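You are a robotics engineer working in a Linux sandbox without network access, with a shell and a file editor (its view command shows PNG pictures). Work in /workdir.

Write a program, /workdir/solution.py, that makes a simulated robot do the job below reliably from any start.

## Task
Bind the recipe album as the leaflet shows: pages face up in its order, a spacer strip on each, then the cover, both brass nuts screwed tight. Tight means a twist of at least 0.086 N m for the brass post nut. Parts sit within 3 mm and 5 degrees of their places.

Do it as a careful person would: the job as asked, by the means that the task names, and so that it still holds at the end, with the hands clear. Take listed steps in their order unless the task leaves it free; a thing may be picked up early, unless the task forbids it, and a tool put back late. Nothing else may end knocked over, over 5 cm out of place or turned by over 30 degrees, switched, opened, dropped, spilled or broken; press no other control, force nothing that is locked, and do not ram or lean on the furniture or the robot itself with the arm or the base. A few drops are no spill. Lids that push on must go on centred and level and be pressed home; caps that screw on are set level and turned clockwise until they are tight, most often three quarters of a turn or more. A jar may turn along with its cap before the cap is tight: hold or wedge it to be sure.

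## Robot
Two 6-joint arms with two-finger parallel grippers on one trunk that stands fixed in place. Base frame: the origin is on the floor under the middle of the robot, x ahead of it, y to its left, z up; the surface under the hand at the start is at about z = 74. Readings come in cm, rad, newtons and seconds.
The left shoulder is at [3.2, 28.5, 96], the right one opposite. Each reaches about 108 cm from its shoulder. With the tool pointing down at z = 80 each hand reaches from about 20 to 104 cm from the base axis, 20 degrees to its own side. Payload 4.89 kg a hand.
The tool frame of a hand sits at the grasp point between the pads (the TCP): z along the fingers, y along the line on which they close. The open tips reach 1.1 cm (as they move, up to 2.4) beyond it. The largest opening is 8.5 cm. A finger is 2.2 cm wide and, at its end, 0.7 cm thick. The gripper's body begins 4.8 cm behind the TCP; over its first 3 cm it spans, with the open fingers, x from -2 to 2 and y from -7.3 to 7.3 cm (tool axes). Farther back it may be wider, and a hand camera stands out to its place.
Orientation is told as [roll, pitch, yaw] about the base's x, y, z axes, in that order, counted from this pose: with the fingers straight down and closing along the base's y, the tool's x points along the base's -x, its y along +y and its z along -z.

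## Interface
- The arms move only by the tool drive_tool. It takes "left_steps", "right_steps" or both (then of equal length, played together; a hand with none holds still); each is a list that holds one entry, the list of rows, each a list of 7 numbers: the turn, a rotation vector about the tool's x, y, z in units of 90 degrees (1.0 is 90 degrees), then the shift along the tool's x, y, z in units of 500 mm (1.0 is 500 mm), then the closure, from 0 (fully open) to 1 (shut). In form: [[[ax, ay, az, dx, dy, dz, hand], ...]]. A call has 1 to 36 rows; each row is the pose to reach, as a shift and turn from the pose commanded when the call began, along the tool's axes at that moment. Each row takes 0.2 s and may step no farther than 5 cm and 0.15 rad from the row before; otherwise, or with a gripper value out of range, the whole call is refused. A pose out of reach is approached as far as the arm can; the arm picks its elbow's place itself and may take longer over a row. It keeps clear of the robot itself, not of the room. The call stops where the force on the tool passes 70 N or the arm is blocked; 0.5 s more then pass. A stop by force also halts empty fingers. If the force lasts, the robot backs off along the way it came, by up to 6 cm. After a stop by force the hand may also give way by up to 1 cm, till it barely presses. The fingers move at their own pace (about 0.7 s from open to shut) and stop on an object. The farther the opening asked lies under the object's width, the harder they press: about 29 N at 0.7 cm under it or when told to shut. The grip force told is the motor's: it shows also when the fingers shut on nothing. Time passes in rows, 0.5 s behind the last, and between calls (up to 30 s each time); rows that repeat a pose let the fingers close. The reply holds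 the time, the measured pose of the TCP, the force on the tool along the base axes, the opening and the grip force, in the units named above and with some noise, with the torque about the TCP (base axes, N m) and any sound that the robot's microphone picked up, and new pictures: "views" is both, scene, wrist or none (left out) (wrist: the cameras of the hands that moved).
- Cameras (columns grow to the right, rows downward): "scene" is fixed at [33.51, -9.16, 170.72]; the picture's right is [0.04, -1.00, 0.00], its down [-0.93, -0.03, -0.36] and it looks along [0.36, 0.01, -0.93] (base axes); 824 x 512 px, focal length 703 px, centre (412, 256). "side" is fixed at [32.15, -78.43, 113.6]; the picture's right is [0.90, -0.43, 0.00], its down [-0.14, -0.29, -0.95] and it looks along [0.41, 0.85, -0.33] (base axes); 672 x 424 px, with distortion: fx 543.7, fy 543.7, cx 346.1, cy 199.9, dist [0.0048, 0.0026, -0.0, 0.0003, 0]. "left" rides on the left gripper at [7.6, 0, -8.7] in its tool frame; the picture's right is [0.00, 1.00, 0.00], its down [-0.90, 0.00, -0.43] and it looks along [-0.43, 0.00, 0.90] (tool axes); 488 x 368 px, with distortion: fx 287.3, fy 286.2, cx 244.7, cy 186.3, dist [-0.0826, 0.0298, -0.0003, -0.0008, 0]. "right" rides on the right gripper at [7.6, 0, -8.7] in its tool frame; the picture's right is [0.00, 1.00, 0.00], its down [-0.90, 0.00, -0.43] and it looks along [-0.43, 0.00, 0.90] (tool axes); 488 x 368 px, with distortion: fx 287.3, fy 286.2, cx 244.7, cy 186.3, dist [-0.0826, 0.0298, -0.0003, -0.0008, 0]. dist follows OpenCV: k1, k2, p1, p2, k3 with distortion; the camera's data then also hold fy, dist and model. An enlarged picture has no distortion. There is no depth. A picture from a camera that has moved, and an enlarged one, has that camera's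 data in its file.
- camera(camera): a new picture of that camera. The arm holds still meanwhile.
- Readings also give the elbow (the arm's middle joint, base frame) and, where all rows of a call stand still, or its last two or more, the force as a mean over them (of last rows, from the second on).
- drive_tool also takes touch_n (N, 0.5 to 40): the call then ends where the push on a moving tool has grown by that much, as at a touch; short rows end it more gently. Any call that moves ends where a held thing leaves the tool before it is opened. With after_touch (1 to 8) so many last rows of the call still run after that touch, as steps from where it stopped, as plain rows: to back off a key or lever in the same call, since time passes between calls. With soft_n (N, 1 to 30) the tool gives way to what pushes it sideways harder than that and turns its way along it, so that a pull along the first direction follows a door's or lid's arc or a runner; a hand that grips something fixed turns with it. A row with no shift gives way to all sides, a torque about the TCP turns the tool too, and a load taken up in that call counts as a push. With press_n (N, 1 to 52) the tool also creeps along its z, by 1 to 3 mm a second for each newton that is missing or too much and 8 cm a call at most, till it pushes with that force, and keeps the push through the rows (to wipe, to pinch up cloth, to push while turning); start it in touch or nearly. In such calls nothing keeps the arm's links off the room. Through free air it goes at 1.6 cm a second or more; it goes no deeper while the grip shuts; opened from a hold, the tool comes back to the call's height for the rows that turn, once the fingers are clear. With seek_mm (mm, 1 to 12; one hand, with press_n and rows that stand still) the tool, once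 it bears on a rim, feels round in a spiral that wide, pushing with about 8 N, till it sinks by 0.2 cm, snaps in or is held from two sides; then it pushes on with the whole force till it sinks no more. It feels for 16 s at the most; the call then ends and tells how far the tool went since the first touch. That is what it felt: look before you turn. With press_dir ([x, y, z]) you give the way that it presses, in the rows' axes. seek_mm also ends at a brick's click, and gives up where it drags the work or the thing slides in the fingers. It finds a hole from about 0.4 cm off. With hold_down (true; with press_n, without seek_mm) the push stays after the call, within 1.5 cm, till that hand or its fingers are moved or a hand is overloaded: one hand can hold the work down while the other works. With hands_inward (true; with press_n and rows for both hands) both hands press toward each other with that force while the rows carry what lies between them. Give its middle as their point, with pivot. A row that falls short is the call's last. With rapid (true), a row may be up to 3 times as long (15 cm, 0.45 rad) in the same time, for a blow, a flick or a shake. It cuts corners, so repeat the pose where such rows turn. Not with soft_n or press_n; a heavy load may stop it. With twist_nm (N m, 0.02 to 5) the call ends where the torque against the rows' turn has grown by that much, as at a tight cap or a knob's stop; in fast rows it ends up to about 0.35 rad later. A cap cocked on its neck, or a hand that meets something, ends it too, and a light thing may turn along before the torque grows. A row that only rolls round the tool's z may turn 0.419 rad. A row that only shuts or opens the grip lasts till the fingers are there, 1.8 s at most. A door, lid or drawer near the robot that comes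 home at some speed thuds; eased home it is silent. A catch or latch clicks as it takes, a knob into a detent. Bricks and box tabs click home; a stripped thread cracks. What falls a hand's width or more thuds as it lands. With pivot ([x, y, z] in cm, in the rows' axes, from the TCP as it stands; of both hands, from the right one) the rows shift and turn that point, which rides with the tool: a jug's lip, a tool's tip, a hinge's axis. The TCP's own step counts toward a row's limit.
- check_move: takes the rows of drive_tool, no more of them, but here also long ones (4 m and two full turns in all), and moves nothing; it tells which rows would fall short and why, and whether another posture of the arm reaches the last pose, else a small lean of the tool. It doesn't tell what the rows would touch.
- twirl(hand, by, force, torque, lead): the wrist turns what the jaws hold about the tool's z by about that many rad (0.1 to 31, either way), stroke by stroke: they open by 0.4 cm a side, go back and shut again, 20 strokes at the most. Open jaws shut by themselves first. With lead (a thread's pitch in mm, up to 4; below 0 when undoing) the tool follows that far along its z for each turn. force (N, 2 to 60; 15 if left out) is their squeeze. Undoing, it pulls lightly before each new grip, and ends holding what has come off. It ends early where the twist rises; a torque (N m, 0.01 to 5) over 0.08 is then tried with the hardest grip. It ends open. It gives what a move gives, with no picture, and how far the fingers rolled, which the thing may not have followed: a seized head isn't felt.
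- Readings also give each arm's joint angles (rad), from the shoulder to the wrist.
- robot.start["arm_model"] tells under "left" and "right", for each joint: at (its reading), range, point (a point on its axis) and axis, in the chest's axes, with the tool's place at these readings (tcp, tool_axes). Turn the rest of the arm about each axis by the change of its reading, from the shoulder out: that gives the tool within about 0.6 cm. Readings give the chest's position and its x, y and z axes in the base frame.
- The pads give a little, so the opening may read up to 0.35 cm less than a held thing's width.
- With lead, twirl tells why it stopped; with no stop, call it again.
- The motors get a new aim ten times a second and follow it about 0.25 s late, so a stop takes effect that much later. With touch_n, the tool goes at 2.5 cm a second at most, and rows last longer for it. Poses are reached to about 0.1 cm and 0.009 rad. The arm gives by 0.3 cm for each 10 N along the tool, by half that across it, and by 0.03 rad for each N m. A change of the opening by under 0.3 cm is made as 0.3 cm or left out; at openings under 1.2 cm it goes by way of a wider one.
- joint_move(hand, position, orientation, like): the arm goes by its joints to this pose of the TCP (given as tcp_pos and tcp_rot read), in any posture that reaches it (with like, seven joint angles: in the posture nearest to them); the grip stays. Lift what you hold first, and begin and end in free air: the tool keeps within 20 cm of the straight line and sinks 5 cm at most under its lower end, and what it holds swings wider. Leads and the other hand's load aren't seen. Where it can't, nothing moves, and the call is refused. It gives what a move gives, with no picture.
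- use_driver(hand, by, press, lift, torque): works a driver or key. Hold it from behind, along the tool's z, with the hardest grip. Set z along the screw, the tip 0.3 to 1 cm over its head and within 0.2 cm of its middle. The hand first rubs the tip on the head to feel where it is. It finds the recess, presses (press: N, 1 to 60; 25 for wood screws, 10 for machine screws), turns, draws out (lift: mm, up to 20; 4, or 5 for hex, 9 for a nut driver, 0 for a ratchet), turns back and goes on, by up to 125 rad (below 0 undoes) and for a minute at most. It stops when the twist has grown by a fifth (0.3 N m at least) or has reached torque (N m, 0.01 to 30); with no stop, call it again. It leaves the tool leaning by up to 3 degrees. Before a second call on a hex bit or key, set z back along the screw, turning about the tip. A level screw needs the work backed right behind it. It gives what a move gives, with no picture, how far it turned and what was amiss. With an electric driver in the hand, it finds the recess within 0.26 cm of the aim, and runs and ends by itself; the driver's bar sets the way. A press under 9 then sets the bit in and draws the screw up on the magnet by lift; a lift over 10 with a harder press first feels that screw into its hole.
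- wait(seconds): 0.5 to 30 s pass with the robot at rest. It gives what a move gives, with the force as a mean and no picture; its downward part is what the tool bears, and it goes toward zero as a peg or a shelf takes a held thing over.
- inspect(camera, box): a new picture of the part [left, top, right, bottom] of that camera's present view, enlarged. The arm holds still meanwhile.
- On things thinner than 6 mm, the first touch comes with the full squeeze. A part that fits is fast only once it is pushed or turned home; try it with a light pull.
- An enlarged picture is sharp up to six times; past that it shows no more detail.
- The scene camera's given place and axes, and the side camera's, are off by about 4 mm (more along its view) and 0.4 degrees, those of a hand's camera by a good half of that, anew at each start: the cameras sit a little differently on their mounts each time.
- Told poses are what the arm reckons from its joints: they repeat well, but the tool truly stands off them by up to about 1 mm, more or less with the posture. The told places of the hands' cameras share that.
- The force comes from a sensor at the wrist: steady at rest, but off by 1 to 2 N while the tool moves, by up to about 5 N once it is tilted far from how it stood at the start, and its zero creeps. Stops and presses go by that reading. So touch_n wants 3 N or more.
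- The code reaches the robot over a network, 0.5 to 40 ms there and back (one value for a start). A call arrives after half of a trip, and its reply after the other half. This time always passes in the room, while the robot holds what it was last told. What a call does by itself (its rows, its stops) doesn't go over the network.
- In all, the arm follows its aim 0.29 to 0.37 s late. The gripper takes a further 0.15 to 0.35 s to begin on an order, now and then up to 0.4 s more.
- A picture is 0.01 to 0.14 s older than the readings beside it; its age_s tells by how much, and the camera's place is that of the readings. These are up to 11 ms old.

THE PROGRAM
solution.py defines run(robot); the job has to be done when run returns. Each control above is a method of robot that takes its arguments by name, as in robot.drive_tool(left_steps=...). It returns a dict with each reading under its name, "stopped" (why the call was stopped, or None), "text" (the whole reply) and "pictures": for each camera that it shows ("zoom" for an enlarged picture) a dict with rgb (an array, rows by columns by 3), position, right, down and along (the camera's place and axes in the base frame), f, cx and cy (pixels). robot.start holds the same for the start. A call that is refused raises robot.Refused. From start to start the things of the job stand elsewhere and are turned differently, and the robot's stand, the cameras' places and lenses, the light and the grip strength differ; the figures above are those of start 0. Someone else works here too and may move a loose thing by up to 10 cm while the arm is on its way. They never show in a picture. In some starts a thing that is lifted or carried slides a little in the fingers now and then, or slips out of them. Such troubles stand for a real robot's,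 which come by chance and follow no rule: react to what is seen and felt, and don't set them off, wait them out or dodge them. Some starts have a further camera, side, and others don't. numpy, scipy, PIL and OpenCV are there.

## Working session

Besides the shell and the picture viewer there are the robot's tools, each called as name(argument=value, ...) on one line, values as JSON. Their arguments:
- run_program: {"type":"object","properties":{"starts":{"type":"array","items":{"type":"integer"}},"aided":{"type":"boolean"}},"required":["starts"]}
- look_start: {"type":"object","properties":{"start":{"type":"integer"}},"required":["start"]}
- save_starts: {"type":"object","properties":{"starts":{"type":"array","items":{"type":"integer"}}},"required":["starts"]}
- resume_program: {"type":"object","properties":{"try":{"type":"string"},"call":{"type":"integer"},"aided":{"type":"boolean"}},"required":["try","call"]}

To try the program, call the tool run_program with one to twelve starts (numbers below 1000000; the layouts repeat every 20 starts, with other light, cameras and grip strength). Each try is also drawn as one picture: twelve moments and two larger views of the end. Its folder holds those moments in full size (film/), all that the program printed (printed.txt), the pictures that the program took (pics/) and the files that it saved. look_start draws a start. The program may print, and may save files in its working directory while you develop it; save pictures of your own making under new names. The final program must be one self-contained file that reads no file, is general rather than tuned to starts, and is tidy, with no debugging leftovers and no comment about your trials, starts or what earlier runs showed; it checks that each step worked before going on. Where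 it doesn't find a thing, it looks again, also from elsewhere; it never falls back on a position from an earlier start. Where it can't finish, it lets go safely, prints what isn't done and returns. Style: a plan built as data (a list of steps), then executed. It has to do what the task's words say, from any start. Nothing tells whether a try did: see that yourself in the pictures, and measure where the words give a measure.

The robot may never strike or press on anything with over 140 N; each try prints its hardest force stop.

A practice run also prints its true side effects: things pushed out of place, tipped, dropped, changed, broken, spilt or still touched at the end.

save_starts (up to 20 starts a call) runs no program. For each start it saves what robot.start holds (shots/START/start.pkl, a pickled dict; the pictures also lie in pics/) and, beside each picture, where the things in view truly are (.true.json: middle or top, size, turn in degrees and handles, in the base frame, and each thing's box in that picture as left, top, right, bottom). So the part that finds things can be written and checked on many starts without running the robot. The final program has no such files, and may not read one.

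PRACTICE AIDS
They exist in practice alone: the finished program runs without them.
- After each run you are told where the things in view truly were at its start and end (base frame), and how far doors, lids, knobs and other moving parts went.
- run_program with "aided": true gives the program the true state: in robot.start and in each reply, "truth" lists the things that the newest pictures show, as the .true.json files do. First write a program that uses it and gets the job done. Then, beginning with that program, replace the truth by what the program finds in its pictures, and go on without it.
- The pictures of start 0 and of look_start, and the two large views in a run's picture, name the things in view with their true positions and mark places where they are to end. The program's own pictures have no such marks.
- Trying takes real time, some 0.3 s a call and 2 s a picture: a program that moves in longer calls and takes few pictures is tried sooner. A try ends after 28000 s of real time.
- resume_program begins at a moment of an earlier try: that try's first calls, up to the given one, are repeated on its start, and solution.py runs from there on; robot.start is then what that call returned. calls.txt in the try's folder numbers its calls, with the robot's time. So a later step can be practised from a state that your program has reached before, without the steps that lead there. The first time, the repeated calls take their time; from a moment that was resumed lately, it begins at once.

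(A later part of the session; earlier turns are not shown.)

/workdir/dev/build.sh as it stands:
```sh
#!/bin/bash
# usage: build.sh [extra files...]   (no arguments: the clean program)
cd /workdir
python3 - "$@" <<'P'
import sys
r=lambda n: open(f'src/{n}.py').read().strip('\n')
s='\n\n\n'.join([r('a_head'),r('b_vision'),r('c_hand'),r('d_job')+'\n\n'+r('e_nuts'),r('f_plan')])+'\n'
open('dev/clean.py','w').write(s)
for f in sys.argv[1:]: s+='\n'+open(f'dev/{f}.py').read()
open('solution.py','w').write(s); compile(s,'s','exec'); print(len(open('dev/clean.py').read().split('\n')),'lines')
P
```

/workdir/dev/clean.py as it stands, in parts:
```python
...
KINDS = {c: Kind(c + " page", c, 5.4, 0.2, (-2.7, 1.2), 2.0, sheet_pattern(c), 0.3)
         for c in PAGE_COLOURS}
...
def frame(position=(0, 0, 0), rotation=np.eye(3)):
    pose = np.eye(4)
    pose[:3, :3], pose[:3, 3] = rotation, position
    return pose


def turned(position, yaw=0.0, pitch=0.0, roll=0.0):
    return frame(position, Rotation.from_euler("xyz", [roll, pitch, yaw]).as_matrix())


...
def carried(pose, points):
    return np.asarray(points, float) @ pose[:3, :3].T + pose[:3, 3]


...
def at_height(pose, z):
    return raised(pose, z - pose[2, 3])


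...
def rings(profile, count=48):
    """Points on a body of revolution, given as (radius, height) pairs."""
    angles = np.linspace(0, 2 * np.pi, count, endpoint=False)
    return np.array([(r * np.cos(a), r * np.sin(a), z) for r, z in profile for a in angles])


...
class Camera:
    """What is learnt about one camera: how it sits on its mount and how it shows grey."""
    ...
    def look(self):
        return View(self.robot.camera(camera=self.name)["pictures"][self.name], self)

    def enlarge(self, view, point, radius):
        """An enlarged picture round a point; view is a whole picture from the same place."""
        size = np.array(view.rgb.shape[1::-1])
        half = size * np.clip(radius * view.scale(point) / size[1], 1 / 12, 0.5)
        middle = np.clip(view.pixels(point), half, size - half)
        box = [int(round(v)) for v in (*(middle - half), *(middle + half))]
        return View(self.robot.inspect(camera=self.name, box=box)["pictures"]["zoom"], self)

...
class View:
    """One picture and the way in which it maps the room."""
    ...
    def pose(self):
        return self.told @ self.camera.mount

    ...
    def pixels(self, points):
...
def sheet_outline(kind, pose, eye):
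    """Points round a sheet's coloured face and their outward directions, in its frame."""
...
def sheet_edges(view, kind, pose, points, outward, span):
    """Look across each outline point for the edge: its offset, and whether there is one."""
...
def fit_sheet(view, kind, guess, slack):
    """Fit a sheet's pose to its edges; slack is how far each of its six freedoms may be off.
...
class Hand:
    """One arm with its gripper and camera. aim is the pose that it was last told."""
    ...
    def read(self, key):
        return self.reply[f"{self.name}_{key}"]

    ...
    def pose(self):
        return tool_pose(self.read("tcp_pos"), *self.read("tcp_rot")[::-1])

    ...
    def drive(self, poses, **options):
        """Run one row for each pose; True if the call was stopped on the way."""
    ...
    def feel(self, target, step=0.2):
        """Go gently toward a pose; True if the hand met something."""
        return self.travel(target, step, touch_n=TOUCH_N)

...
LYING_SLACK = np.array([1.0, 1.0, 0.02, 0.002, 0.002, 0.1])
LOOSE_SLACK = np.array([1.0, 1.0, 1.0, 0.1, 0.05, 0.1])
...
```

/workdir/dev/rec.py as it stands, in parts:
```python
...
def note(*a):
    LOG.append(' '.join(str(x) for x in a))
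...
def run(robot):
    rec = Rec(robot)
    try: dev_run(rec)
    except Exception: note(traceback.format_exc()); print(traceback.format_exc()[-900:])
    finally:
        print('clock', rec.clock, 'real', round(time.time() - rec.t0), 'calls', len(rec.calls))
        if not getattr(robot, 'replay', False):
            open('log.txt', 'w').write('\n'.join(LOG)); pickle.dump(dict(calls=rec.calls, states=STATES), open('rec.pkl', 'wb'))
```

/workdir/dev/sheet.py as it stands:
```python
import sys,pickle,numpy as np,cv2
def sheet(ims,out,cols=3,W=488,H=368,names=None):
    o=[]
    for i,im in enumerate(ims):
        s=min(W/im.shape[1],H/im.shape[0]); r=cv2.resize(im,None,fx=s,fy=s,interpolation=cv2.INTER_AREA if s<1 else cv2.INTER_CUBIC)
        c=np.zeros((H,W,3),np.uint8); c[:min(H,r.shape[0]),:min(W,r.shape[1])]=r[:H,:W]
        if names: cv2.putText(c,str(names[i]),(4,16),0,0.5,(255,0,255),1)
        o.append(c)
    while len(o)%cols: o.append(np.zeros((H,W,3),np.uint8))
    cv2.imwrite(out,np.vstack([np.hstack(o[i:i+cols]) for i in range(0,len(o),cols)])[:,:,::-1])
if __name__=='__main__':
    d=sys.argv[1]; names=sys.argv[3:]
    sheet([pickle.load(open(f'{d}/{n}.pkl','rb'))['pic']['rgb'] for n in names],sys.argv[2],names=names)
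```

run_program(starts=[0,19], aided=true)

```text
start 0: the program ran to its end; ended at 165 s after 107 calls; force stops 0; side effects: none; picture: runs/008_start0/film.png
truly, at the start (base frame, cm): red recipe page middle [77.7, 19.0, 76.1], turned -90.0 degrees; spacer strip middle [60.5, -4.0, 76.0], turned -90.0 degrees; yellow recipe page middle [77.7, -27.0, 76.1], turned -90.0 degrees; spacer strip middle [56.0, -4.0, 76.0], turned -90.0 degrees; teal recipe page middle [58.3, 19.0, 76.1], turned -90.0 degrees; spacer strip middle [60.5, -27.0, 76.0], turned -90.0 degrees; pink recipe page middle [68.0, 19.0, 76.1], turned -90.0 degrees; spacer strip middle [56.0, -27.0, 76.0], turned -90.0 degrees; album title cover middle [68.5, -27.0, 76.0], turned -90.0 degrees; brass post nut middle [75.0, -14.4, 75.6], turned 31.0 degrees; brass post nut middle [76.9, -3.2, 75.6], turned 61.0 degrees; album back cover middle [69.0, -4.0, 77.9], turned -90.0 degrees; grey project board middle [68.0, -4.0, 75.5], turned -90.0 degrees
truly, at the end (base frame, cm): red recipe page middle [69.1, -4.0, 76.8], turned -90.0 degrees; spacer strip middle [60.7, -4.0, 76.0], turned -91.0 degrees; yellow recipe page middle [77.7, -27.0, 76.1], turned -90.0 degrees; spacer strip middle [56.0, -4.0, 76.0], turned -90.0 degrees; teal recipe page middle [58.3, 19.0, 76.1], turned -90.0 degrees; spacer strip middle [60.5, -27.0, 76.0], turned -90.0 degrees; pink recipe page middle [68.0, 19.0, 76.1], turned -90.0 degrees; spacer strip middle [56.0, -27.0, 76.0], turned -90.0 degrees; album title cover middle [68.5, -27.0, 76.0], turned -90.0 degrees; brass post nut middle [75.0, -14.4, 75.6], turned 31.0 degrees; brass post nut middle [76.9, -3.2, 75.6], turned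 61.0 degrees; grey project board middle [68.0, -4.0, 75.5], turned -90.0 degrees; album back cover middle [69.1, -4.0, 77.9], turned -90.0 degrees; album leaflet middle [95.2, 1.5, 87.3], turned -88.0 degrees
Trying to lay a strip on the red page: the right hand did not get a proper hold.
Trying to lay a strip on the red page: the right hand did not get a proper hold.
Not done: lay a strip on the red page; lay the yellow page; lay a strip on the yellow page; lay the teal page; lay a strip on the teal page; lay the pink page; lay a strip on the pink page; lay the cover.
clock 165.0 real 179 calls 108

start 19: the program ran to its end; ended at 345 s after 231 calls; force stops 0; side effects: none; picture: runs/008_start19/film.png
truly, at the start (base frame, cm): red recipe page middle [82.7, 34.0, 76.1], turned -90.0 degrees; spacer strip middle [65.5, 11.0, 76.0], turned -90.0 degrees; yellow recipe page middle [82.7, -12.0, 76.1], turned -90.0 degrees; spacer strip middle [61.0, 11.0, 76.0], turned -90.0 degrees; teal recipe page middle [63.3, 34.0, 76.1], turned -90.0 degrees; spacer strip middle [65.5, -12.0, 76.0], turned -90.0 degrees; pink recipe page middle [73.0, 34.0, 76.1], turned -90.0 degrees; spacer strip middle [61.0, -12.0, 76.0], turned -90.0 degrees; album title cover middle [73.5, -12.0, 76.0], turned -90.0 degrees; brass post nut middle [91.8, 30.1, 74.8], turned 48.0 degrees; brass post nut middle [81.5, 1.9, 75.6], turned 150.0 degrees; album back cover middle [74.0, 11.0, 77.9], turned -90.0 degrees; grey project board middle [73.0, 11.0, 75.5], turned -90.0 degrees
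truly, at the end (base frame, cm): red recipe page middle [74.0, 10.9, 76.8], turned -90.0 degrees; spacer strip middle [76.0, 10.9, 76.9], turned -90.0 degrees; yellow recipe page middle [74.0, 10.9, 77.3], turned -90.0 degrees; spacer strip middle [76.0, 10.9, 77.4], turned -90.0 degrees; teal recipe page middle [74.0, 10.9, 77.8], turned -90.0 degrees; spacer strip middle [65.1, -12.0, 76.0], turned -89.0 degrees; pink recipe page middle [73.0, 34.0, 76.1], turned -90.0 degrees; spacer strip middle [61.0, -12.0, 76.0], turned -90.0 degrees; album title cover middle [73.5, -12.0, 76.0], turned -90.0 degrees; brass post nut middle [91.8, 30.1, 74.8], turned 48.0 degrees; brass post nut middle [81.5, 1.9, 75.6], turned 150.0 degrees; grey project board middle [73.0, 11.0, 75.5], turned -90.0 degrees; album back cover middle [74.0, 10.9, 77.9], turned -90.0 degrees; album leaflet middle [101.9, 11.2, 87.3], turned -91.0 degrees
Trying to lay a strip on the teal page: the right hand did not get a proper hold.
Trying to lay a strip on the teal page: the right hand did not get a proper hold.
Not done: lay a strip on the teal page; lay the pink page; lay a strip on the pink page; lay the cover.
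clock 345.2 real 483 calls 232
```

```bash
cd /workdir && cut -c1-230 runs/008_start0/log.txt | grep -v 'camera\|inspect' | head -120
```

```text
cut: runs/008_start0/log.txt: No such file or directory
```

```bash
cd /workdir && ls runs/008_start0 runs/008_start19; cat runs/008_start0/printed.txt | tail -5
```

```text
runs/008_start0:
calls.txt
film
film.png
pics
printed.txt
solution.py

runs/008_start19:
calls.txt
film
film.png
pics
printed.txt
solution.py
Trying to lay a strip on the red page: the right hand did not get a proper hold.
Trying to lay a strip on the red page: the right hand did not get a proper hold.
Not done: lay a strip on the red page; lay the yellow page; lay a strip on the yellow page; lay the teal page; lay a strip on the teal page; lay the pink page; lay a strip on the pink page; lay the cover.
clock 165.0 real 179 calls 108
```

```bash
cd /workdir && sed -i "s/if not getattr(robot, 'replay', False):/if 'REPLAY' not in G:/" dev/rec.py && grep -h '^grip\|^lift' runs/004_start1/printed.txt | cut -c1-170 | head -12; tail -22 runs/008_start0/calls.txt | tr '\n' ';'; ls runs/008_start0/pics | tail -12 | tr '\n' ' '; cat > dev/two.py <<'E'
ATTEMPTS = 2
def dev_plan(plan): return [s for s in plan if 'nut' not in s.aim and 'check' not in s.aim][:4]
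E
dev/build.sh rec two
```

```text
grip left t 12.8 p [72.63, 29.01, 77.7] r [0.0, -0.005, -1.574] F [0.0, -0.7, 0.1] T [0.09, 0.0, 0.0] op 5.4 gf 35.9 stop None
lift left t 14.0 p [72.71, 29.02, 82.34] r [-0.002, 0.003, -1.565] F [0.3, -1.0, -0.9] T [0.15, 0.04, 0.0] op 5.4 gf 35.8 stop None
grip right t 38.9 p [55.5, 5.92, 78.18] r [0.0, 0.004, 1.576] F [0.0, 0.2, 0.0] T [-0.01, 0.02, -0.02] op 1.39 gf 27.6 stop None
lift right t 40.1 p [55.53, 6.04, 82.72] r [0.0, 0.003, 1.567] F [0.3, 0.2, -0.1] T [-0.03, 0.05, -0.03] op 1.39 gf 28.0 stop None
grip right t 63.6 p [72.68, -17.02, 77.77] r [-0.005, -0.005, 1.576] F [0.3, 0.2, 0.3] T [-0.04, 0.04, 0.01] op 5.4 gf 36.1 stop None
lift right t 64.8 p [72.68, -17.01, 82.33] r [0.004, -0.005, 1.576] F [0.2, 0.3, -0.7] T [-0.05, 0.03, -0.01] op 5.4 gf 36.0 stop None
grip right t 90.1 p [50.92, 6.0, 78.08] r [-0.002, 0.005, 1.569] F [-0.1, 0.3, 0.4] T [-0.05, -0.01, -0.01] op 1.39 gf 26.9 stop None
lift right t 91.3 p [51.06, 6.0, 82.68] r [0.002, -0.002, 1.578] F [-0.1, 0.1, 0.3] T [-0.01, -0.03, -0.02] op 1.39 gf 26.6 stop None
grip left t 113.6 p [53.35, 28.93, 77.78] r [-0.002, 0.0, -1.573] F [-0.6, -1.0, 2.7] T [0.03, -0.05, 0.02] op 5.4 gf 36.4 stop None
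lift left t 114.8 p [53.25, 29.03, 82.28] r [-0.002, 0.0, -1.574] F [0.2, -0.7, -1.3] T [0.09, 0.03, -0.01] op 5.4 gf 36.3 stop None
grip right t 135.2 p [55.52, -16.99, 78.11] r [0.002, 0.0, 1.571] F [-0.3, 0.2, 0.7] T [-0.03, -0.04, 0.01] op 1.39 gf 25.3 stop None
lift right t 136.4 p [55.5, -17.09, 82.72] r [-0.002, 0.0, 1.571] F [-0.2, 0.3, 0.2] T [-0.05, -0.02, -0.02] op 1.39 gf 25.4 stop None
86 138.2 s drive_tool;87 139.7 s drive_tool;88 139.7 s camera;89 141.5 s drive_tool;90 143.2 s drive_tool;91 144.5 s drive_tool;92 146.2 s drive_tool;93 147.7 s drive_tool;94 151.0 s drive_tool;95 151.1 s camera;96 155.1 s drive_tool;97 156.2 s drive_tool;98 156.2 s camera;99 156.2 s inspect;100 156.2 s inspect;101 157.4 s drive_tool;102 158.9 s drive_tool;103 158.9 s camera;104 160.7 s drive_tool;105 162.4 s drive_tool;106 163.7 s drive_tool;107 165.0 s drive_tool;108_right.json 108_right.png 116_scene.json 116_scene.png 119_right.json 119_right.png 120_zoom.json 120_zoom.png 121_zoom.json 121_zoom.png 124_right.json 124_right.png 1181 lines
```

run_program(starts=[0], aided=true)

```text
start 0: the program ran to its end; ended at 193 s after 117 calls; force stops 0; side effects: none; picture: runs/009_start0/film.png
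truly, at the start (base frame, cm): red recipe page middle [77.7, 19.0, 76.1], turned -90.0 degrees; spacer strip middle [60.5, -4.0, 76.0], turned -90.0 degrees; yellow recipe page middle [77.7, -27.0, 76.1], turned -90.0 degrees; spacer strip middle [56.0, -4.0, 76.0], turned -90.0 degrees; teal recipe page middle [58.3, 19.0, 76.1], turned -90.0 degrees; spacer strip middle [60.5, -27.0, 76.0], turned -90.0 degrees; pink recipe page middle [68.0, 19.0, 76.1], turned -90.0 degrees; spacer strip middle [56.0, -27.0, 76.0], turned -90.0 degrees; album title cover middle [68.5, -27.0, 76.0], turned -90.0 degrees; brass post nut middle [75.0, -14.4, 75.6], turned 31.0 degrees; brass post nut middle [76.9, -3.2, 75.6], turned 61.0 degrees; album back cover middle [69.0, -4.0, 77.9], turned -90.0 degrees; grey project board middle [68.0, -4.0, 75.5], turned -90.0 degrees
truly, at the end (base frame, cm): red recipe page middle [69.1, -4.0, 76.8], turned -90.0 degrees; spacer strip middle [60.6, -4.0, 76.0], turned -90.0 degrees; yellow recipe page middle [77.7, -27.0, 76.1], turned -90.0 degrees; spacer strip middle [56.0, -4.0, 76.0], turned -90.0 degrees; teal recipe page middle [58.3, 19.0, 76.1], turned -90.0 degrees; spacer strip middle [60.5, -27.0, 76.0], turned -90.0 degrees; pink recipe page middle [68.0, 19.0, 76.1], turned -90.0 degrees; spacer strip middle [56.0, -27.0, 76.0], turned -90.0 degrees; album title cover middle [68.5, -27.0, 76.0], turned -90.0 degrees; brass post nut middle [75.0, -14.4, 75.6], turned 31.0 degrees; brass post nut middle [76.9, -3.2, 75.6], turned 61.0 degrees; grey project board middle [68.0, -4.0, 75.5], turned -90.0 degrees; album back cover middle [69.1, -4.0, 77.9], turned -90.0 degrees; album leaflet middle [95.2, 1.5, 87.3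], turned -88.0 degrees
Trying to lay a strip on the red page: the right hand did not get a proper hold.
Trying to lay a strip on the red page: the right hand did not get a proper hold.
Not done: lay a strip on the red page; lay the yellow page; lay a strip on the yellow page.
clock 192.8 real 270 calls 118
```

```bash
cd /workdir; cut -c1-215 runs/009_start0/log.txt | grep -v 'camera\|inspect\|park' | sed 's/ T\[[^]]*\]//' | head -118
```

```text
== find the album after call 0 clock 0 real 0
    > overview [67.7 -4.  75.1] r[0.  0.  0.4]
== gauge the left hand after call 3 clock 6.6 real 6
    > overview [67.5 -4.  75.1] r[0.  0.  0.4]
  #5 11.6 l gauge.move p[68.28, -3.85, 89.54] r[0.002, 0.002, -1.567] F[0.3, 1.1, -0.1] op 8.5 
  #7 12.9 l post_sightings.move p[68.28, -3.83, 89.55] r[0.002, 0.002, -1.567] F[0.2, 1.0, -0.1] op 8.5 
  #11 18.5 l post_sightings.move p[69.85, -4.12, 82.01] r[0.0, -0.002, 1.527] F[-0.2, 0.5, 0.0] op 8.5 
  #15 24.1 l post_sightings.move p[69.86, -4.14, 82.05] r[0.0, -0.003, -1.576] F[0.2, 0.8, 0.1] op 8.5 
  #19 26.1 l gauge.jaws p[69.86, -4.15, 82.05] r[0.0, -0.003, -1.576] F[0.0, 0.9, 0.1] op 0.0 
  #20 27.4 l feel_height.move p[69.83, -4.14, 79.79] r[0.0, -0.003, -1.576] F[-0.1, 0.1, -0.1] op 0.0 
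  #21 30.7 l feel_height.feel p[69.84, -4.14, 78.88] r[0.0, -0.003, -1.576] F[0.5, 0.6, 1.1] op 0.0 STOP stopped in row 14 (left hand): the force on the tool changed by as much as was asked; th
    > feel_height y 0 felt -0.08 expected 0.00
    > fit_album [69.   -3.91 76.46] r[ 0.   0.  -0.3] mount [ 0.08 -0.18 -0.12] r[-0.1  0.2  0.1]
== gauge the right hand after call 21 clock 30.7 real 33
  #22 32.3 l rise.move p[69.82, -4.15, 83.47] r[0.0, -0.003, -1.576] F[0.2, 0.3, -0.1] op 0.0 
    > overview [68.2  -4.11 75.02] r[0.  0.  0.4]
  #25 40.0 r gauge.move p[69.23, -4.03, 89.46] r[-0.003, 0.002, 1.573] F[0.4, -0.2, 0.4] op 8.5 
  #27 41.4 r post_sightings.move p[69.25, -4.06, 89.47] r[-0.003, 0.002, 1.573] F[-0.1, 0.4, 0.4] op 8.5 
  #31 46.9 r post_sightings.move p[70.47, -3.49, 81.96] r[0.0, -0.005, -1.539] F[-0.3, 0.3, 0.4] op 8.5 
  #35 52.5 r post_sightings.move p[70.48, -3.5, 81.96] r[-0.005, 0.0, 1.567] F[0.2, 0.6, 0.1] op 8.5 
  #39 54.7 r gauge.jaws p[70.48, -3.5, 81.96] r[-0.005, 0.0, 1.566] F[0.0, 0.6, -0.1] op 0.0 
  #40 56.0 r feel_height.move p[70.38, -3.44, 79.71] r[-0.005, 0.0, 1.566] F[0.1, 0.2, 0.4] op 0.0 
  #41 59.0 r feel_height.feel p[70.44, -3.44, 78.94] r[-0.005, 0.0, 1.566] F[0.2, 0.3, 1.3] op 0.0 STOP stopped in row 12 (right hand): the force on the tool changed by as much as was asked; the
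    > feel_height y 0 felt 0.06 expected 0.00
    > fit_album [69.   -3.84 76.52] r[0.  0.  0.1] mount [ 0.2  -0.36 -0.26] r[-0.   0.3  0.1]
== read the leaflet after call 41 clock 59.0 real 63
  #42 60.5 r rise.move p[70.46, -3.46, 83.52] r[-0.005, 0.0, 1.566] F[0.2, 0.5, -0.1] op 0.0 
    > overview [68.2  -4.05 75.08] r[0.  0.  0.4]
  #45 68.8 r read_leaflet.move p[64.34, -4.13, 112.09] r[-0.002, -0.756, 0.003] F[-1.2, -0.9, 2.5] op 8.5 
    > locate_leaflet [85.42  1.48 73.98] r[  1.2 -60.    2. ]
== lay the red page after call 46 clock 68.8 real 79
    > overview [68.2  -4.05 75.08] r[0.  0.  0.4]
  #49 83.6 l sight_posts.move p[68.87, -3.99, 83.34] r[0.007, 0.002, -1.568] F[-0.4, 0.7, 0.4] op 8.5 
  #50 84.7 l post_sightings.move p[68.86, -3.88, 81.72] r[0.007, 0.002, -1.568] F[-0.7, 0.5, 0.0] op 8.5 
    > fit_album [68.98 -3.93 76.46] r[ 0.   0.  -0.3] mount [ 0.08 -0.18 -0.12] r[-0.1  0.2  0.1]
  #54 85.9 l rise.move p[68.87, -3.88, 83.51] r[0.007, 0.002, -1.568] F[-0.1, 0.2, -0.6] op 8.5 
  #55 88.2 l take_sheet.move p[78.02, 18.75, 83.72] r[0.007, 0.0, -1.568] F[-0.3, 0.2, -0.4] op 8.5 
    > fit_sheet red page [77.65 19.18 76.09] r[ 0.2 -0.5 -0.3] guess [77.94 18.82 76.18] r[0.  0.  0.4]
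    > fit_sheet red page [77.65 19.18 76.04] r[-0.   0.  -0.3] guess [77.65 19.18 76.02] r[ 0.   0.  -0.3]
  #57 89.6 l take_sheet.move p[77.7, 19.08, 79.09] r[-0.004, 0.0, -1.576] F[-0.4, 0.3, -0.2] op 6.44 
  #58 91.3 l take_sheet.feel p[77.72, 19.14, 77.66] r[-0.004, 0.0, -1.576] F[-0.2, 0.5, 0.3] op 6.44 
  #59 93.3 l grip.jaws p[77.73, 19.14, 77.68] r[-0.002, 0.0, -1.585] F[-0.1, 0.5, 0.8] op 5.39 
  #60 95.0 l rise.move p[77.74, 19.14, 82.14] r[-0.004, 0.0, -1.585] F[-0.2, 0.5, -0.3] op 5.39 
  #61 97.0 l thread.move p[75.77, 0.93, 82.2] r[-0.002, 0.002, -1.576] F[0.0, 0.3, -0.2] op 5.39 
    > fit_sheet red page [75.74  0.91 80.57] r[ 0.3 -0.1 -0. ] guess [75.7   0.97 80.58] r[ 0.1 -0.1 -0.3]
  #63 98.9 l thread.move p[69.04, -3.91, 82.18] r[-0.002, 0.002, -1.585] F[0.2, 0.4, -0.1] op 5.39 
  #64 101.7 l thread.feel p[69.07, -3.94, 80.45] r[-0.002, 0.002, -1.585] F[-0.4, 0.3, 1.1] op 5.39 STOP stopped in row 11 (left hand): the force on the tool changed by as much as was asked; th
  #65 107.6 l thread.rub p[69.09, -3.97, 80.41] r[0.0, 0.007, -1.585] F[0.4, 0.0, 3.3] op 5.39 
  #66 109.6 l thread.feel p[69.06, -3.91, 79.63] r[0.002, 0.007, -1.583] F[0.4, 0.4, 1.0] op 5.39 STOP stopped in row 7 (left hand): the force on the tool changed by as much as was asked; the c
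  #67 115.5 l thread.rub p[69.06, -3.92, 79.54] r[-0.007, -0.002, -1.581] F[-0.3, 1.3, 0.2] op 5.39 
  #68 116.7 l thread.feel p[69.07, -3.92, 79.5] r[-0.007, -0.002, -1.581] F[0.1, 1.0, 0.9] op 5.39 STOP stopped in row 4 (left hand): the force on the tool changed by as much as was asked; the 
  #69 118.0 l release.jaws p[69.07, -3.92, 79.5] r[-0.007, -0.002, -1.581] F[-0.2, 0.6, 0.0] op 6.26 
  #70 119.5 l rise.move p[69.08, -3.9, 83.5] r[-0.005, -0.001, -1.581] F[-0.1, 0.4, -0.1] op 6.26 
  #71 120.8 l check_layer.jaws p[69.08, -3.9, 83.51] r[-0.005, -0.001, -1.581] F[0.0, 0.3, 0.1] op 8.47 
    > fit_sheet red page [69.05 -3.94 77.87] r[ 8.1 -2.  -0.9] guess [68.98 -3.93 76.66] r[ 0.   0.  -0.3]
  #73 122.5 l check_layer.jaws p[69.08, -3.91, 83.52] r[-0.005, -0.001, -1.581] F[0.2, 0.0, -0.2] op 0.0 
  #74 124.0 l feel_height.move p[71.02, -7.18, 80.06] r[0.001, 0.002, -1.581] F[-0.8, 1.8, 3.1] op 0.0 
  #75 125.4 l feel_height.feel p[71.05, -7.21, 80.06] r[0.001, 0.0, -1.581] F[-0.6, 1.0, 1.2] op 0.0 STOP stopped in row 4 (left hand): the force on the tool changed by as much as was asked; the
    > feel_height y -3.2 felt 1.18 expected 0.20
  #76 131.3 l check_layer.rub p[71.03, -7.2, 80.01] r[0.002, -0.002, -1.583] F[0.0, -0.8, 2.4] op 0.0 
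  #77 132.4 l check_layer.move p[70.99, -7.13, 80.67] r[0.0, -0.002, -1.581] F[0.1, 0.5, -0.2] op 0.0 
  #78 134.1 l feel_height.move p[71.03, -0.72, 79.83] r[0.002, -0.002, -1.581] F[-0.2, 0.0, -0.7] op 0.0 
  #79 136.2 l feel_height.feel p[71.01, -0.74, 79.44] r[0.002, 0.0, -1.581] F[0.3, 0.5, 0.8] op 0.0 STOP stopped in row 8 (left hand): the force on the tool changed by as much as was asked; the
    > feel_height y 3.2 felt 0.56 expected 0.20
  #80 142.2 l check_layer.rub p[71.02, -0.76, 79.31] r[0.0, -0.002, -1.581] F[0.1, 0.3, 0.2] op 0.0 
  #81 143.2 l check_layer.move p[71.02, -0.75, 80.11] r[0.0, -0.002, -1.581] F[-0.1, 0.2, -0.3] op 0.0 
  #82 144.9 l feel_height.move p[70.94, -7.18, 79.89] r[0.0, 0.0, -1.581] F[-0.8, 0.3, 0.0] op 0.0 
  #83 148.1 l feel_height.feel p[70.94, -7.17, 79.06] r[0.0, -0.002, -1.581] F[0.0, 0.4, 0.7] op 0.0 STOP stopped in row 13 (left hand): the force on the tool changed by as much as was asked; t
    > feel_height y -3.2 felt 0.18 expected 0.20
  #84 149.2 l check_layer.move p[70.96, -7.18, 79.85] r[0.002, -0.002, -1.581] F[0.6, 0.2, -0.2] op 0.0 
  #85 150.9 l feel_height.move p[70.97, -0.72, 79.88] r[0.002, -0.002, -1.581] F[0.1, 0.6, 0.0] op 0.0 
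  #86 153.8 l feel_height.feel p[70.98, -0.74, 79.06] r[0.0, -0.002, -1.581] F[0.3, 0.5, 0.8] op 0.0 STOP stopped in row 12 (left hand): the force on the tool changed by as much as was asked; the
    > feel_height y 3.2 felt 0.18 expected 0.20
  #87 154.9 l check_layer.move p[70.97, -0.73, 79.9] r[0.0, -0.002, -1.581] F[0.0, 0.6, -1.0] op 0.0 
== lay a strip on the red page after call 87 clock 154.9 real 225
  #88 156.2 l rise.move p[70.96, -0.75, 83.49] r[0.0, -0.002, -1.581] F[-0.2, 0.3, -0.4] op 0.0 
    > overview [68.2  -4.05 75.08] r[0.  0.  0.4]
  #91 163.9 r sight_posts.move p[71.33, -4.0, 83.49] r[-0.007, 0.002, 1.571] F[0.0, -0.1, -0.1] op 8.5 
  #92 165.0 r post_sightings.move p[71.03, -3.9, 81.81] r[-0.008, 0.0, 1.571] F[0.0, 0.0, 0.5] op 8.5 
    > fit_album [69.1  -3.84 76.52] r[ 0.   0.  -0.1] mount [ 0.2  -0.36 -0.26] r[-0.   0.3  0.1]
  #96 166.2 r rise.move p[71.0, -3.93, 83.54] r[-0.008, 0.0, 1.571] F[0.3, 0.0, -0.6] op 8.5 
  #97 167.8 r take_sheet.move p[61.05, -3.8, 83.65] r[-0.003, 0.0, 1.571] F[0.4, -0.1, 0.0] op 8.5 
    > fit_sheet spacer strip [60.54 -3.93 76.72] r[-3.5  0.4  0.1] guess [61.   -3.8  76.18] r[0.  0.  0.4]
  #99 169.7 r take_sheet.move p[60.58, -3.86, 79.99] r[0.007, 0.061, 1.571] F[0.2, 0.2, 0.1] op 2.45 
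  #100 171.4 r take_sheet.feel p[60.61, -3.85, 78.52] r[0.007, 0.061, 1.571] F[0.0, 0.5, -0.4] op 2.45 
  #101 172.7 r grip.jaws p[60.62, -3.84, 78.67] r[0.005, 0.059, 1.571] F[-0.2, 0.2, 3.1] op 0.45 
!! TROUBLE the right hand did not get a proper hold
  #102 173.8 r release.jaws p[60.64, -3.83, 78.52] r[0.007, 0.059, 1.571] F[-0.2, 0.3, 0.5] op 1.4 
== lay a strip on the red page after call 102 clock 173.8 real 248
  #103 175.3 r rise.move p[60.61, -3.86, 83.49] r[0.005, 0.06, 1.571] F[0.2, 0.2, -0.2] op 1.4 
    > overview [68.2  -4.05 75.08] r[0.  0.  0.4]
  #106 182.7 r sight_posts.move p[71.23, -3.87, 83.45] r[0.0, 0.004, 1.569] F[0.0, -0.1, -0.3] op 8.47 
  #107 183.8 r post_sightings.move p[71.03, -3.91, 81.79] r[0.0, 0.002, 1.578] F[-0.1, -0.1, -0.1] op 8.47 
    > fit_album [69.12 -3.86 76.52] r[ 0.   0.  -0.2] mount [ 0.2  -0.36 -0.26] r[-0.   0.3  0.1]
  #111 184.9 r rise.move p[71.05, -3.92, 83.52] r[0.0, 0.002, 1.578] F[-0.1, 0.1, -0.5] op 8.47 
  #112 186.4 r take_sheet.move p[61.01, -3.81, 83.7] r[-0.002, 0.002, 1.578] F[0.6, 0.0, 0.0] op 8.47 
    > fit_sheet spacer strip [60.56 -3.94 76.74] r[-3.5  0.3 -0.1] guess [61.   -3.8  76.18] r[0.  0.  0.4]
  #114 188.3 r take_sheet.move p[60.59, -3.84, 80.02] r[0.005, 0.064, 1.567] F[0.1, 0.1, -0.1] op 2.34 
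  #115 190.0 r take_sheet.feel p[60.62, -3.84, 78.56] r[0.005, 0.064, 1.567] F[0.1, 0.3, 0.0] op 2.34 
  #116 191.5 r grip.jaws p[60.64, -3.84, 78.64] r[0.005, 0.064, 1.567] F[-0.8, -0.6, 3.1] op 0.53 
!! TROUBLE the right hand did not get a proper hold
  #117 192.8 r release.jaws p[60.62, -3.84, 78.5] r[0.005, 0.064, 1.567] F[0.1, -0.1, 0.1] op 1.4 
```

```bash
cd /workdir && grep -E '#6[3-9] ' runs/009_start0/log.txt | cut -c1-140; cat > dev/replay.py <<'E'
import sys,pickle,glob,json,time; sys.path.insert(0,'dev')
exec(open('dev/clean.py').read())
from sheet import sheet
np.set_printoptions(precision=2,suppress=True,linewidth=160)
class Run:
    def __init__(s,name):
        s.dir=glob.glob(f'runs/{name}*')[0] if not glob.glob(f'runs/{name}') else f'runs/{name}'
        d=pickle.load(open(s.dir+'/rec.pkl','rb')); s.calls,s.states=d['calls'],d['states']
        s.files=[f for f in sorted(glob.glob(s.dir+'/pics/*.png'),key=lambda f:int(f.split('/')[-1].split('_')[0])) if not f.split('/')[-1].startswith('000')]
        s.idx={}; k=0
        for i,(n,kw,r) in enumerate(s.calls):
            if n in('camera','inspect') and not isinstance(r,str): s.idx[i]=k; k+=1
    def pic(s,i):
        (c,p),=s.calls[i][2]['pictures'].items(); p=dict(p); p['rgb']=cv2.imread(s.files[s.idx[i]])[:,:,::-1].copy()
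        assert int(p['rgb'].astype(np.int64).sum())==p['key']; return p
    def state(s,i): return s.states[max(k for k in s.states if k<=i)][1]
    def view(s,i,at=None):
        name=s.calls[i][1]['camera']; cam=Camera(None,name)
        if s.states:
            st=s.state(at or i)
            if name!='side': cam.mount,cam.grey=st['scene'] if name=='scene' else st['hands'][name][0]
        return View(s.pic(i),cam)
    def truth(s,i,n=''): return [(t['name'],t['centre'],t['yaw'],t['tilt'],t['foot_top_z']) for t in s.calls[i][2].get('truth',[]) if n in t['name']]
def draw(v,kind,pose,k=2,span=0.16):
    im=cv2.resize(v.rgb.astype(np.uint8),None,fx=k,fy=k,interpolation=cv2.INTER_CUBIC)
    if pose is None: return im
    pts,out=sheet_outline(kind,pose,v.eye); off,cl=sheet_edges(v,kind,pose,pts,out,span)
    for p,c in zip(v.pixels(carried(pose,pts+off[:,None]*out)),cl): cv2.circle(im,tuple(((p+.5)*k-.5).round().astype(int).tolist()),2,(0,255,0) if c else (255,0,255),-1)
    for y in (-5,5):
        for p in v.pixels(carried(pose,rings([(0.3,0)],16)+(kind.holes,y,0))): cv2.circle(im,tuple(((p+.5)*k-.5).round().astype(int).tolist()),0,(0,255,255),-1)
    return im
E
cat > dev/v3.py <<'E'
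exec(open('dev/replay.py').read())
R=Run('009_start0'); v=R.view(98); k=KINDS['strip']
g=turned((61,-3.8,76.18),0.007); f=fit_sheet(v,k,g,LOOSE_SLACK); t=fit_sheet(v,k,turned((60.5,-3.9,76.18)),LYING_SLACK)
for p in (f,t):
    pts,out=sheet_outline(k,p,v.eye); off,cl=sheet_edges(v,k,p,pts,out,.16); print(p[:3,3],np.where(cl,off,np.nan))
sheet([draw(v,k,g,span=1.2)[:,300:700],draw(v,k,f)[:,300:700],draw(v,k,t)[:,300:700]],'dev/a1.png',3,400,736)
E
python3 dev/v3.py
cat > dev/x1.py <<'E'
def dev_run(robot):
    h=Hand(robot,'left'); h.opening=4.6
    base=h.aim.copy()
    def shot():
        w=h.camera.look(); h.camera.enlarge(w,np.array([71.0,1.07,h.pose[2,3]-1.6]),1.0)
    h.feel(at_height(base,80.7)); shot()
    for d in [(.1,0),(.2,0),(.3,0),(.4,0),(0,0),(-.1,0),(-.2,0),(-.3,0),(-.4,0),(-.5,0),(0,0),(0,.1),(0,.2),(0,.3),(0,.4),(0,0),(0,-.1),(0,-.2),(0,-.3),(0,-.4),(0,0)]:
        p=frame((*d,0))@at_height(base,80.7); note('d',d); h.drive([p,p,p]); shot()
E
dev/build.sh rec x1
```

```text
  #63 98.9 l thread.move p[69.04, -3.91, 82.18] r[-0.002, 0.002, -1.585] F[0.2, 0.4, -0.1] T[-0.07, 0.01, -0.03] op 5.39 
  #64 101.7 l thread.feel p[69.07, -3.94, 80.45] r[-0.002, 0.002, -1.585] F[-0.4, 0.3, 1.1] T[-0.06, -0.07, 0.02] op 5.39 STOP stopped in ro
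  #65 107.6 l thread.rub p[69.09, -3.97, 80.41] r[0.0, 0.007, -1.585] F[0.4, 0.0, 3.3] T[0.12, -0.05, -0.03] op 5.39 
  #66 109.6 l thread.feel p[69.06, -3.91, 79.63] r[0.002, 0.007, -1.583] F[0.4, 0.4, 1.0] T[-0.15, -0.02, 0.01] op 5.39 STOP stopped in row 
  #67 115.5 l thread.rub p[69.06, -3.92, 79.54] r[-0.007, -0.002, -1.581] F[-0.3, 1.3, 0.2] T[-0.08, -0.01, 0.02] op 5.39 
  #68 116.7 l thread.feel p[69.07, -3.92, 79.5] r[-0.007, -0.002, -1.581] F[0.1, 1.0, 0.9] T[-0.13, -0.04, 0.02] op 5.39 STOP stopped in row
  #69 118.0 l release.jaws p[69.07, -3.92, 79.5] r[-0.007, -0.002, -1.581] F[-0.2, 0.6, 0.0] T[-0.11, -0.03, -0.01] op 6.26 
[60.54 -3.93 76.72] [-0.02 -0.    0.   -0.    0.    0.    0.01  0.02   nan  0.03  0.02  0.02 -0.01 -0.01  0.01 -0.   -0.    0.01  0.01  0.01  0.04  0.02  0.02  0.01 -0.   -0.
 -0.   -0.   -0.   -0.   -0.   -0.  ]
[60.51 -3.91 76.21] [-0.    0.01  0.01  0.01  0.01  0.01  0.    0.02  0.05  0.02  0.02  0.01  0.06  0.06  0.06  0.05  0.05  0.06  0.05  0.04  0.04  0.05  0.04  0.02  0.    0.
  0.    0.    0.01  0.01  0.01  0.01]
1181 lines
```

View /workdir/dev/a1.png

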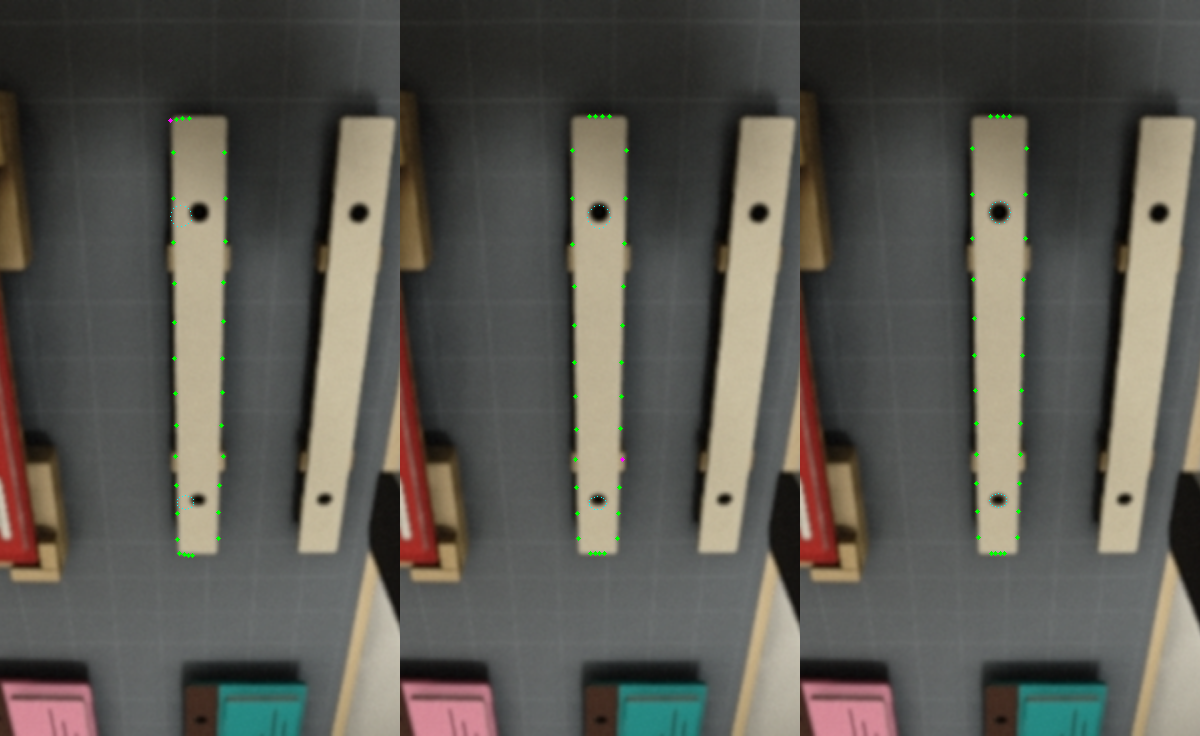

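resume_program(try="009_start0", call=63, aided=true)

```text
start 0: the program ran to its end; ended at 129 s after 66 calls; force stops 0; side effects: ra red is still touched; picture: runs/010_start0/film.png
truly, at the start (base frame, cm): red recipe page middle [77.7, 19.0, 76.1], turned -90.0 degrees; spacer strip middle [60.5, -4.0, 76.0], turned -90.0 degrees; yellow recipe page middle [77.7, -27.0, 76.1], turned -90.0 degrees; spacer strip middle [56.0, -4.0, 76.0], turned -90.0 degrees; teal recipe page middle [58.3, 19.0, 76.1], turned -90.0 degrees; spacer strip middle [60.5, -27.0, 76.0], turned -90.0 degrees; pink recipe page middle [68.0, 19.0, 76.1], turned -90.0 degrees; spacer strip middle [56.0, -27.0, 76.0], turned -90.0 degrees; album title cover middle [68.5, -27.0, 76.0], turned -90.0 degrees; brass post nut middle [75.0, -14.4, 75.6], turned 31.0 degrees; brass post nut middle [76.9, -3.2, 75.6], turned 61.0 degrees; album back cover middle [69.0, -4.0, 77.9], turned -90.0 degrees; grey project board middle [68.0, -4.0, 75.5], turned -90.0 degrees
truly, at the end (base frame, cm): red recipe page middle [69.0, -4.1, 79.2], turned -90.0 degrees; spacer strip middle [60.5, -4.1, 76.0], turned -90.0 degrees; yellow recipe page middle [77.7, -27.1, 76.1], turned -90.0 degrees; spacer strip middle [56.0, -4.1, 76.0], turned -90.0 degrees; teal recipe page middle [58.3, 18.9, 76.1], turned -90.0 degrees; spacer strip middle [60.5, -27.1, 76.0], turned -90.0 degrees; pink recipe page middle [68.0, 18.9, 76.1], turned -90.0 degrees; spacer strip middle [56.0, -27.1, 76.0], turned -90.0 degrees; album title cover middle [68.5, -27.1, 76.0], turned -90.0 degrees; brass post nut middle [75.0, -14.5, 75.6], turned 31.0 degrees; brass post nut middle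 [76.9, -3.3, 75.6], turned 61.0 degrees; album back cover middle [69.0, -4.2, 77.9], turned -90.0 degrees; grey project board middle [68.0, -4.1, 75.5], turned -90.0 degrees; album leaflet middle [95.2, 1.5, 87.3], turned -88.0 degrees
clock 129.2 real 89 calls 67
```

```bash
cd /workdir && grep -v 'camera\|inspect' runs/010_start0/log.txt | paste - - | cut -c1-150; cat > dev/v4.py <<'E'
exec(open('dev/replay.py').read())
R=Run('010_start0')
ids=[i for i in R.idx if R.calls[i][0]=='inspect']
ims=[(255*(R.pic(i)['rgb'][64:304,124:364]/255.)**0.5).astype(np.uint8) for i in ids]
sheet(ims,'dev/a1.png',8,240,240,[str(R.calls[i][2]['left_tcp_pos'][:2]) if 'left_tcp_pos' in R.calls[i][2] else i for i in ids])
E
python3 dev/v4.py
```

```text
  #1 100.9 l dev_run.feel p[69.03, -3.92, 81.25] r[-0.002, 0.002, -1.585] F[0.0, 0.2, 0.2] T[-0.03, 0.0, -0.02] op 5.39 STOP stopped in row 7 (left ha
  #4 102.3 l run.dev_run p[69.16, -3.91, 80.77] r[-0.002, 0.002, -1.585] F[0.0, 0.3, -0.3] T[-0.06, 0.02, 0.0] op 5.39 	d (0.2, 0)
  #7 103.6 l run.dev_run p[69.23, -3.93, 80.75] r[-0.002, 0.002, -1.584] F[-0.6, 0.6, 0.0] T[-0.11, -0.04, 0.0] op 5.39 	d (0.3, 0)
  #10 105.0 l run.dev_run p[69.33, -3.89, 80.72] r[-0.002, 0.002, -1.584] F[-0.3, 0.7, 0.1] T[-0.12, 0.0, -0.02] op 5.39 	d (0.4, 0)
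  #13 106.3 l run.dev_run p[69.43, -3.91, 80.75] r[-0.002, 0.002, -1.584] F[-0.6, 1.0, 0.4] T[-0.17, -0.05, -0.01] op 5.39 	d (0, 0)
  #16 107.7 l run.dev_run p[69.0, -3.9, 80.75] r[-0.002, 0.002, -1.585] F[0.1, -0.1, -0.2] T[0.0, 0.01, 0.0] op 5.39 	d (-0.1, 0)
  #19 109.0 l run.dev_run p[68.92, -3.91, 80.72] r[-0.002, 0.002, -1.585] F[0.2, 0.1, -0.2] T[-0.03, 0.03, 0.0] op 5.39 	d (-0.2, 0)
  #22 110.3 l run.dev_run p[68.84, -3.92, 80.75] r[-0.002, 0.002, -1.584] F[0.9, 0.8, 0.0] T[-0.06, 0.0, 0.04] op 5.39 	d (-0.3, 0)
  #25 111.7 l run.dev_run p[68.78, -3.9, 80.75] r[0.0, 0.0, -1.579] F[2.4, 1.0, 1.4] T[-0.12, -0.07, 0.1] op 5.39 	d (-0.4, 0)
  #28 113.0 l run.dev_run p[68.77, -3.91, 80.76] r[0.003, 0.0, -1.579] F[4.0, 0.6, 1.9] T[-0.13, -0.11, 0.12] op 5.39 	d (-0.5, 0)
  #31 114.4 l run.dev_run p[68.69, -3.93, 80.85] r[0.005, 0.0, -1.579] F[5.8, 0.3, 2.3] T[-0.1, -0.13, 0.12] op 5.39 	d (0, 0)
  #34 115.7 l run.dev_run p[68.99, -3.91, 80.77] r[-0.002, 0.001, -1.585] F[-0.5, 0.5, -0.4] T[-0.07, -0.06, -0.01] op 5.39 	d (0, 0.1)
  #37 117.1 l run.dev_run p[68.98, -3.79, 80.75] r[-0.002, 0.001, -1.585] F[-0.3, -0.1, -0.5] T[0.02, -0.05, -0.03] op 5.39 	d (0, 0.2)
  #40 118.4 l run.dev_run p[68.99, -3.69, 80.75] r[-0.002, 0.001, -1.585] F[0.0, -0.2, -0.5] T[0.02, 0.0, -0.01] op 5.39 	d (0, 0.3)
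  #43 119.8 l run.dev_run p[68.98, -3.62, 80.78] r[-0.002, 0.001, -1.585] F[-0.3, -1.5, 0.2] T[-0.05, -0.01, -0.02] op 5.39 	d (0, 0.4)
  #46 121.1 l run.dev_run p[68.97, -3.61, 80.75] r[0.0, 0.001, -1.587] F[0.0, -3.4, 1.4] T[-0.01, -0.04, -0.06] op 5.39 	d (0, 0)
  #49 122.5 l run.dev_run p[69.01, -3.94, 80.73] r[-0.002, 0.002, -1.585] F[-0.3, 0.6, -0.9] T[-0.07, -0.04, -0.01] op 5.39 	d (0, -0.1)
  #52 123.8 l run.dev_run p[69.03, -4.04, 80.72] r[-0.002, 0.004, -1.583] F[-0.2, 1.4, -0.3] T[-0.06, -0.02, 0.02] op 5.39 	d (0, -0.2)
  #55 125.2 l run.dev_run p[69.04, -4.05, 80.73] r[-0.002, 0.005, -1.583] F[-0.7, 3.0, 0.2] T[0.02, -0.05, 0.04] op 5.39 	d (0, -0.3)
  #58 126.5 l run.dev_run p[69.05, -4.07, 80.75] r[-0.002, 0.007, -1.581] F[-0.8, 5.6, 0.8] T[0.04, -0.03, 0.07] op 5.39 	d (0, -0.4)
  #61 127.9 l run.dev_run p[69.07, -4.17, 80.73] r[0.0, 0.005, -1.581] F[-1.0, 6.0, 1.8] T[-0.05, -0.09, 0.07] op 5.39 	d (0, 0)
  #64 129.2 l run.dev_run p[69.03, -3.97, 80.72] r[-0.002, 0.002, -1.585] F[-0.1, 0.6, -0.1] T[-0.11, -0.03, -0.01] op 5.39 	
```

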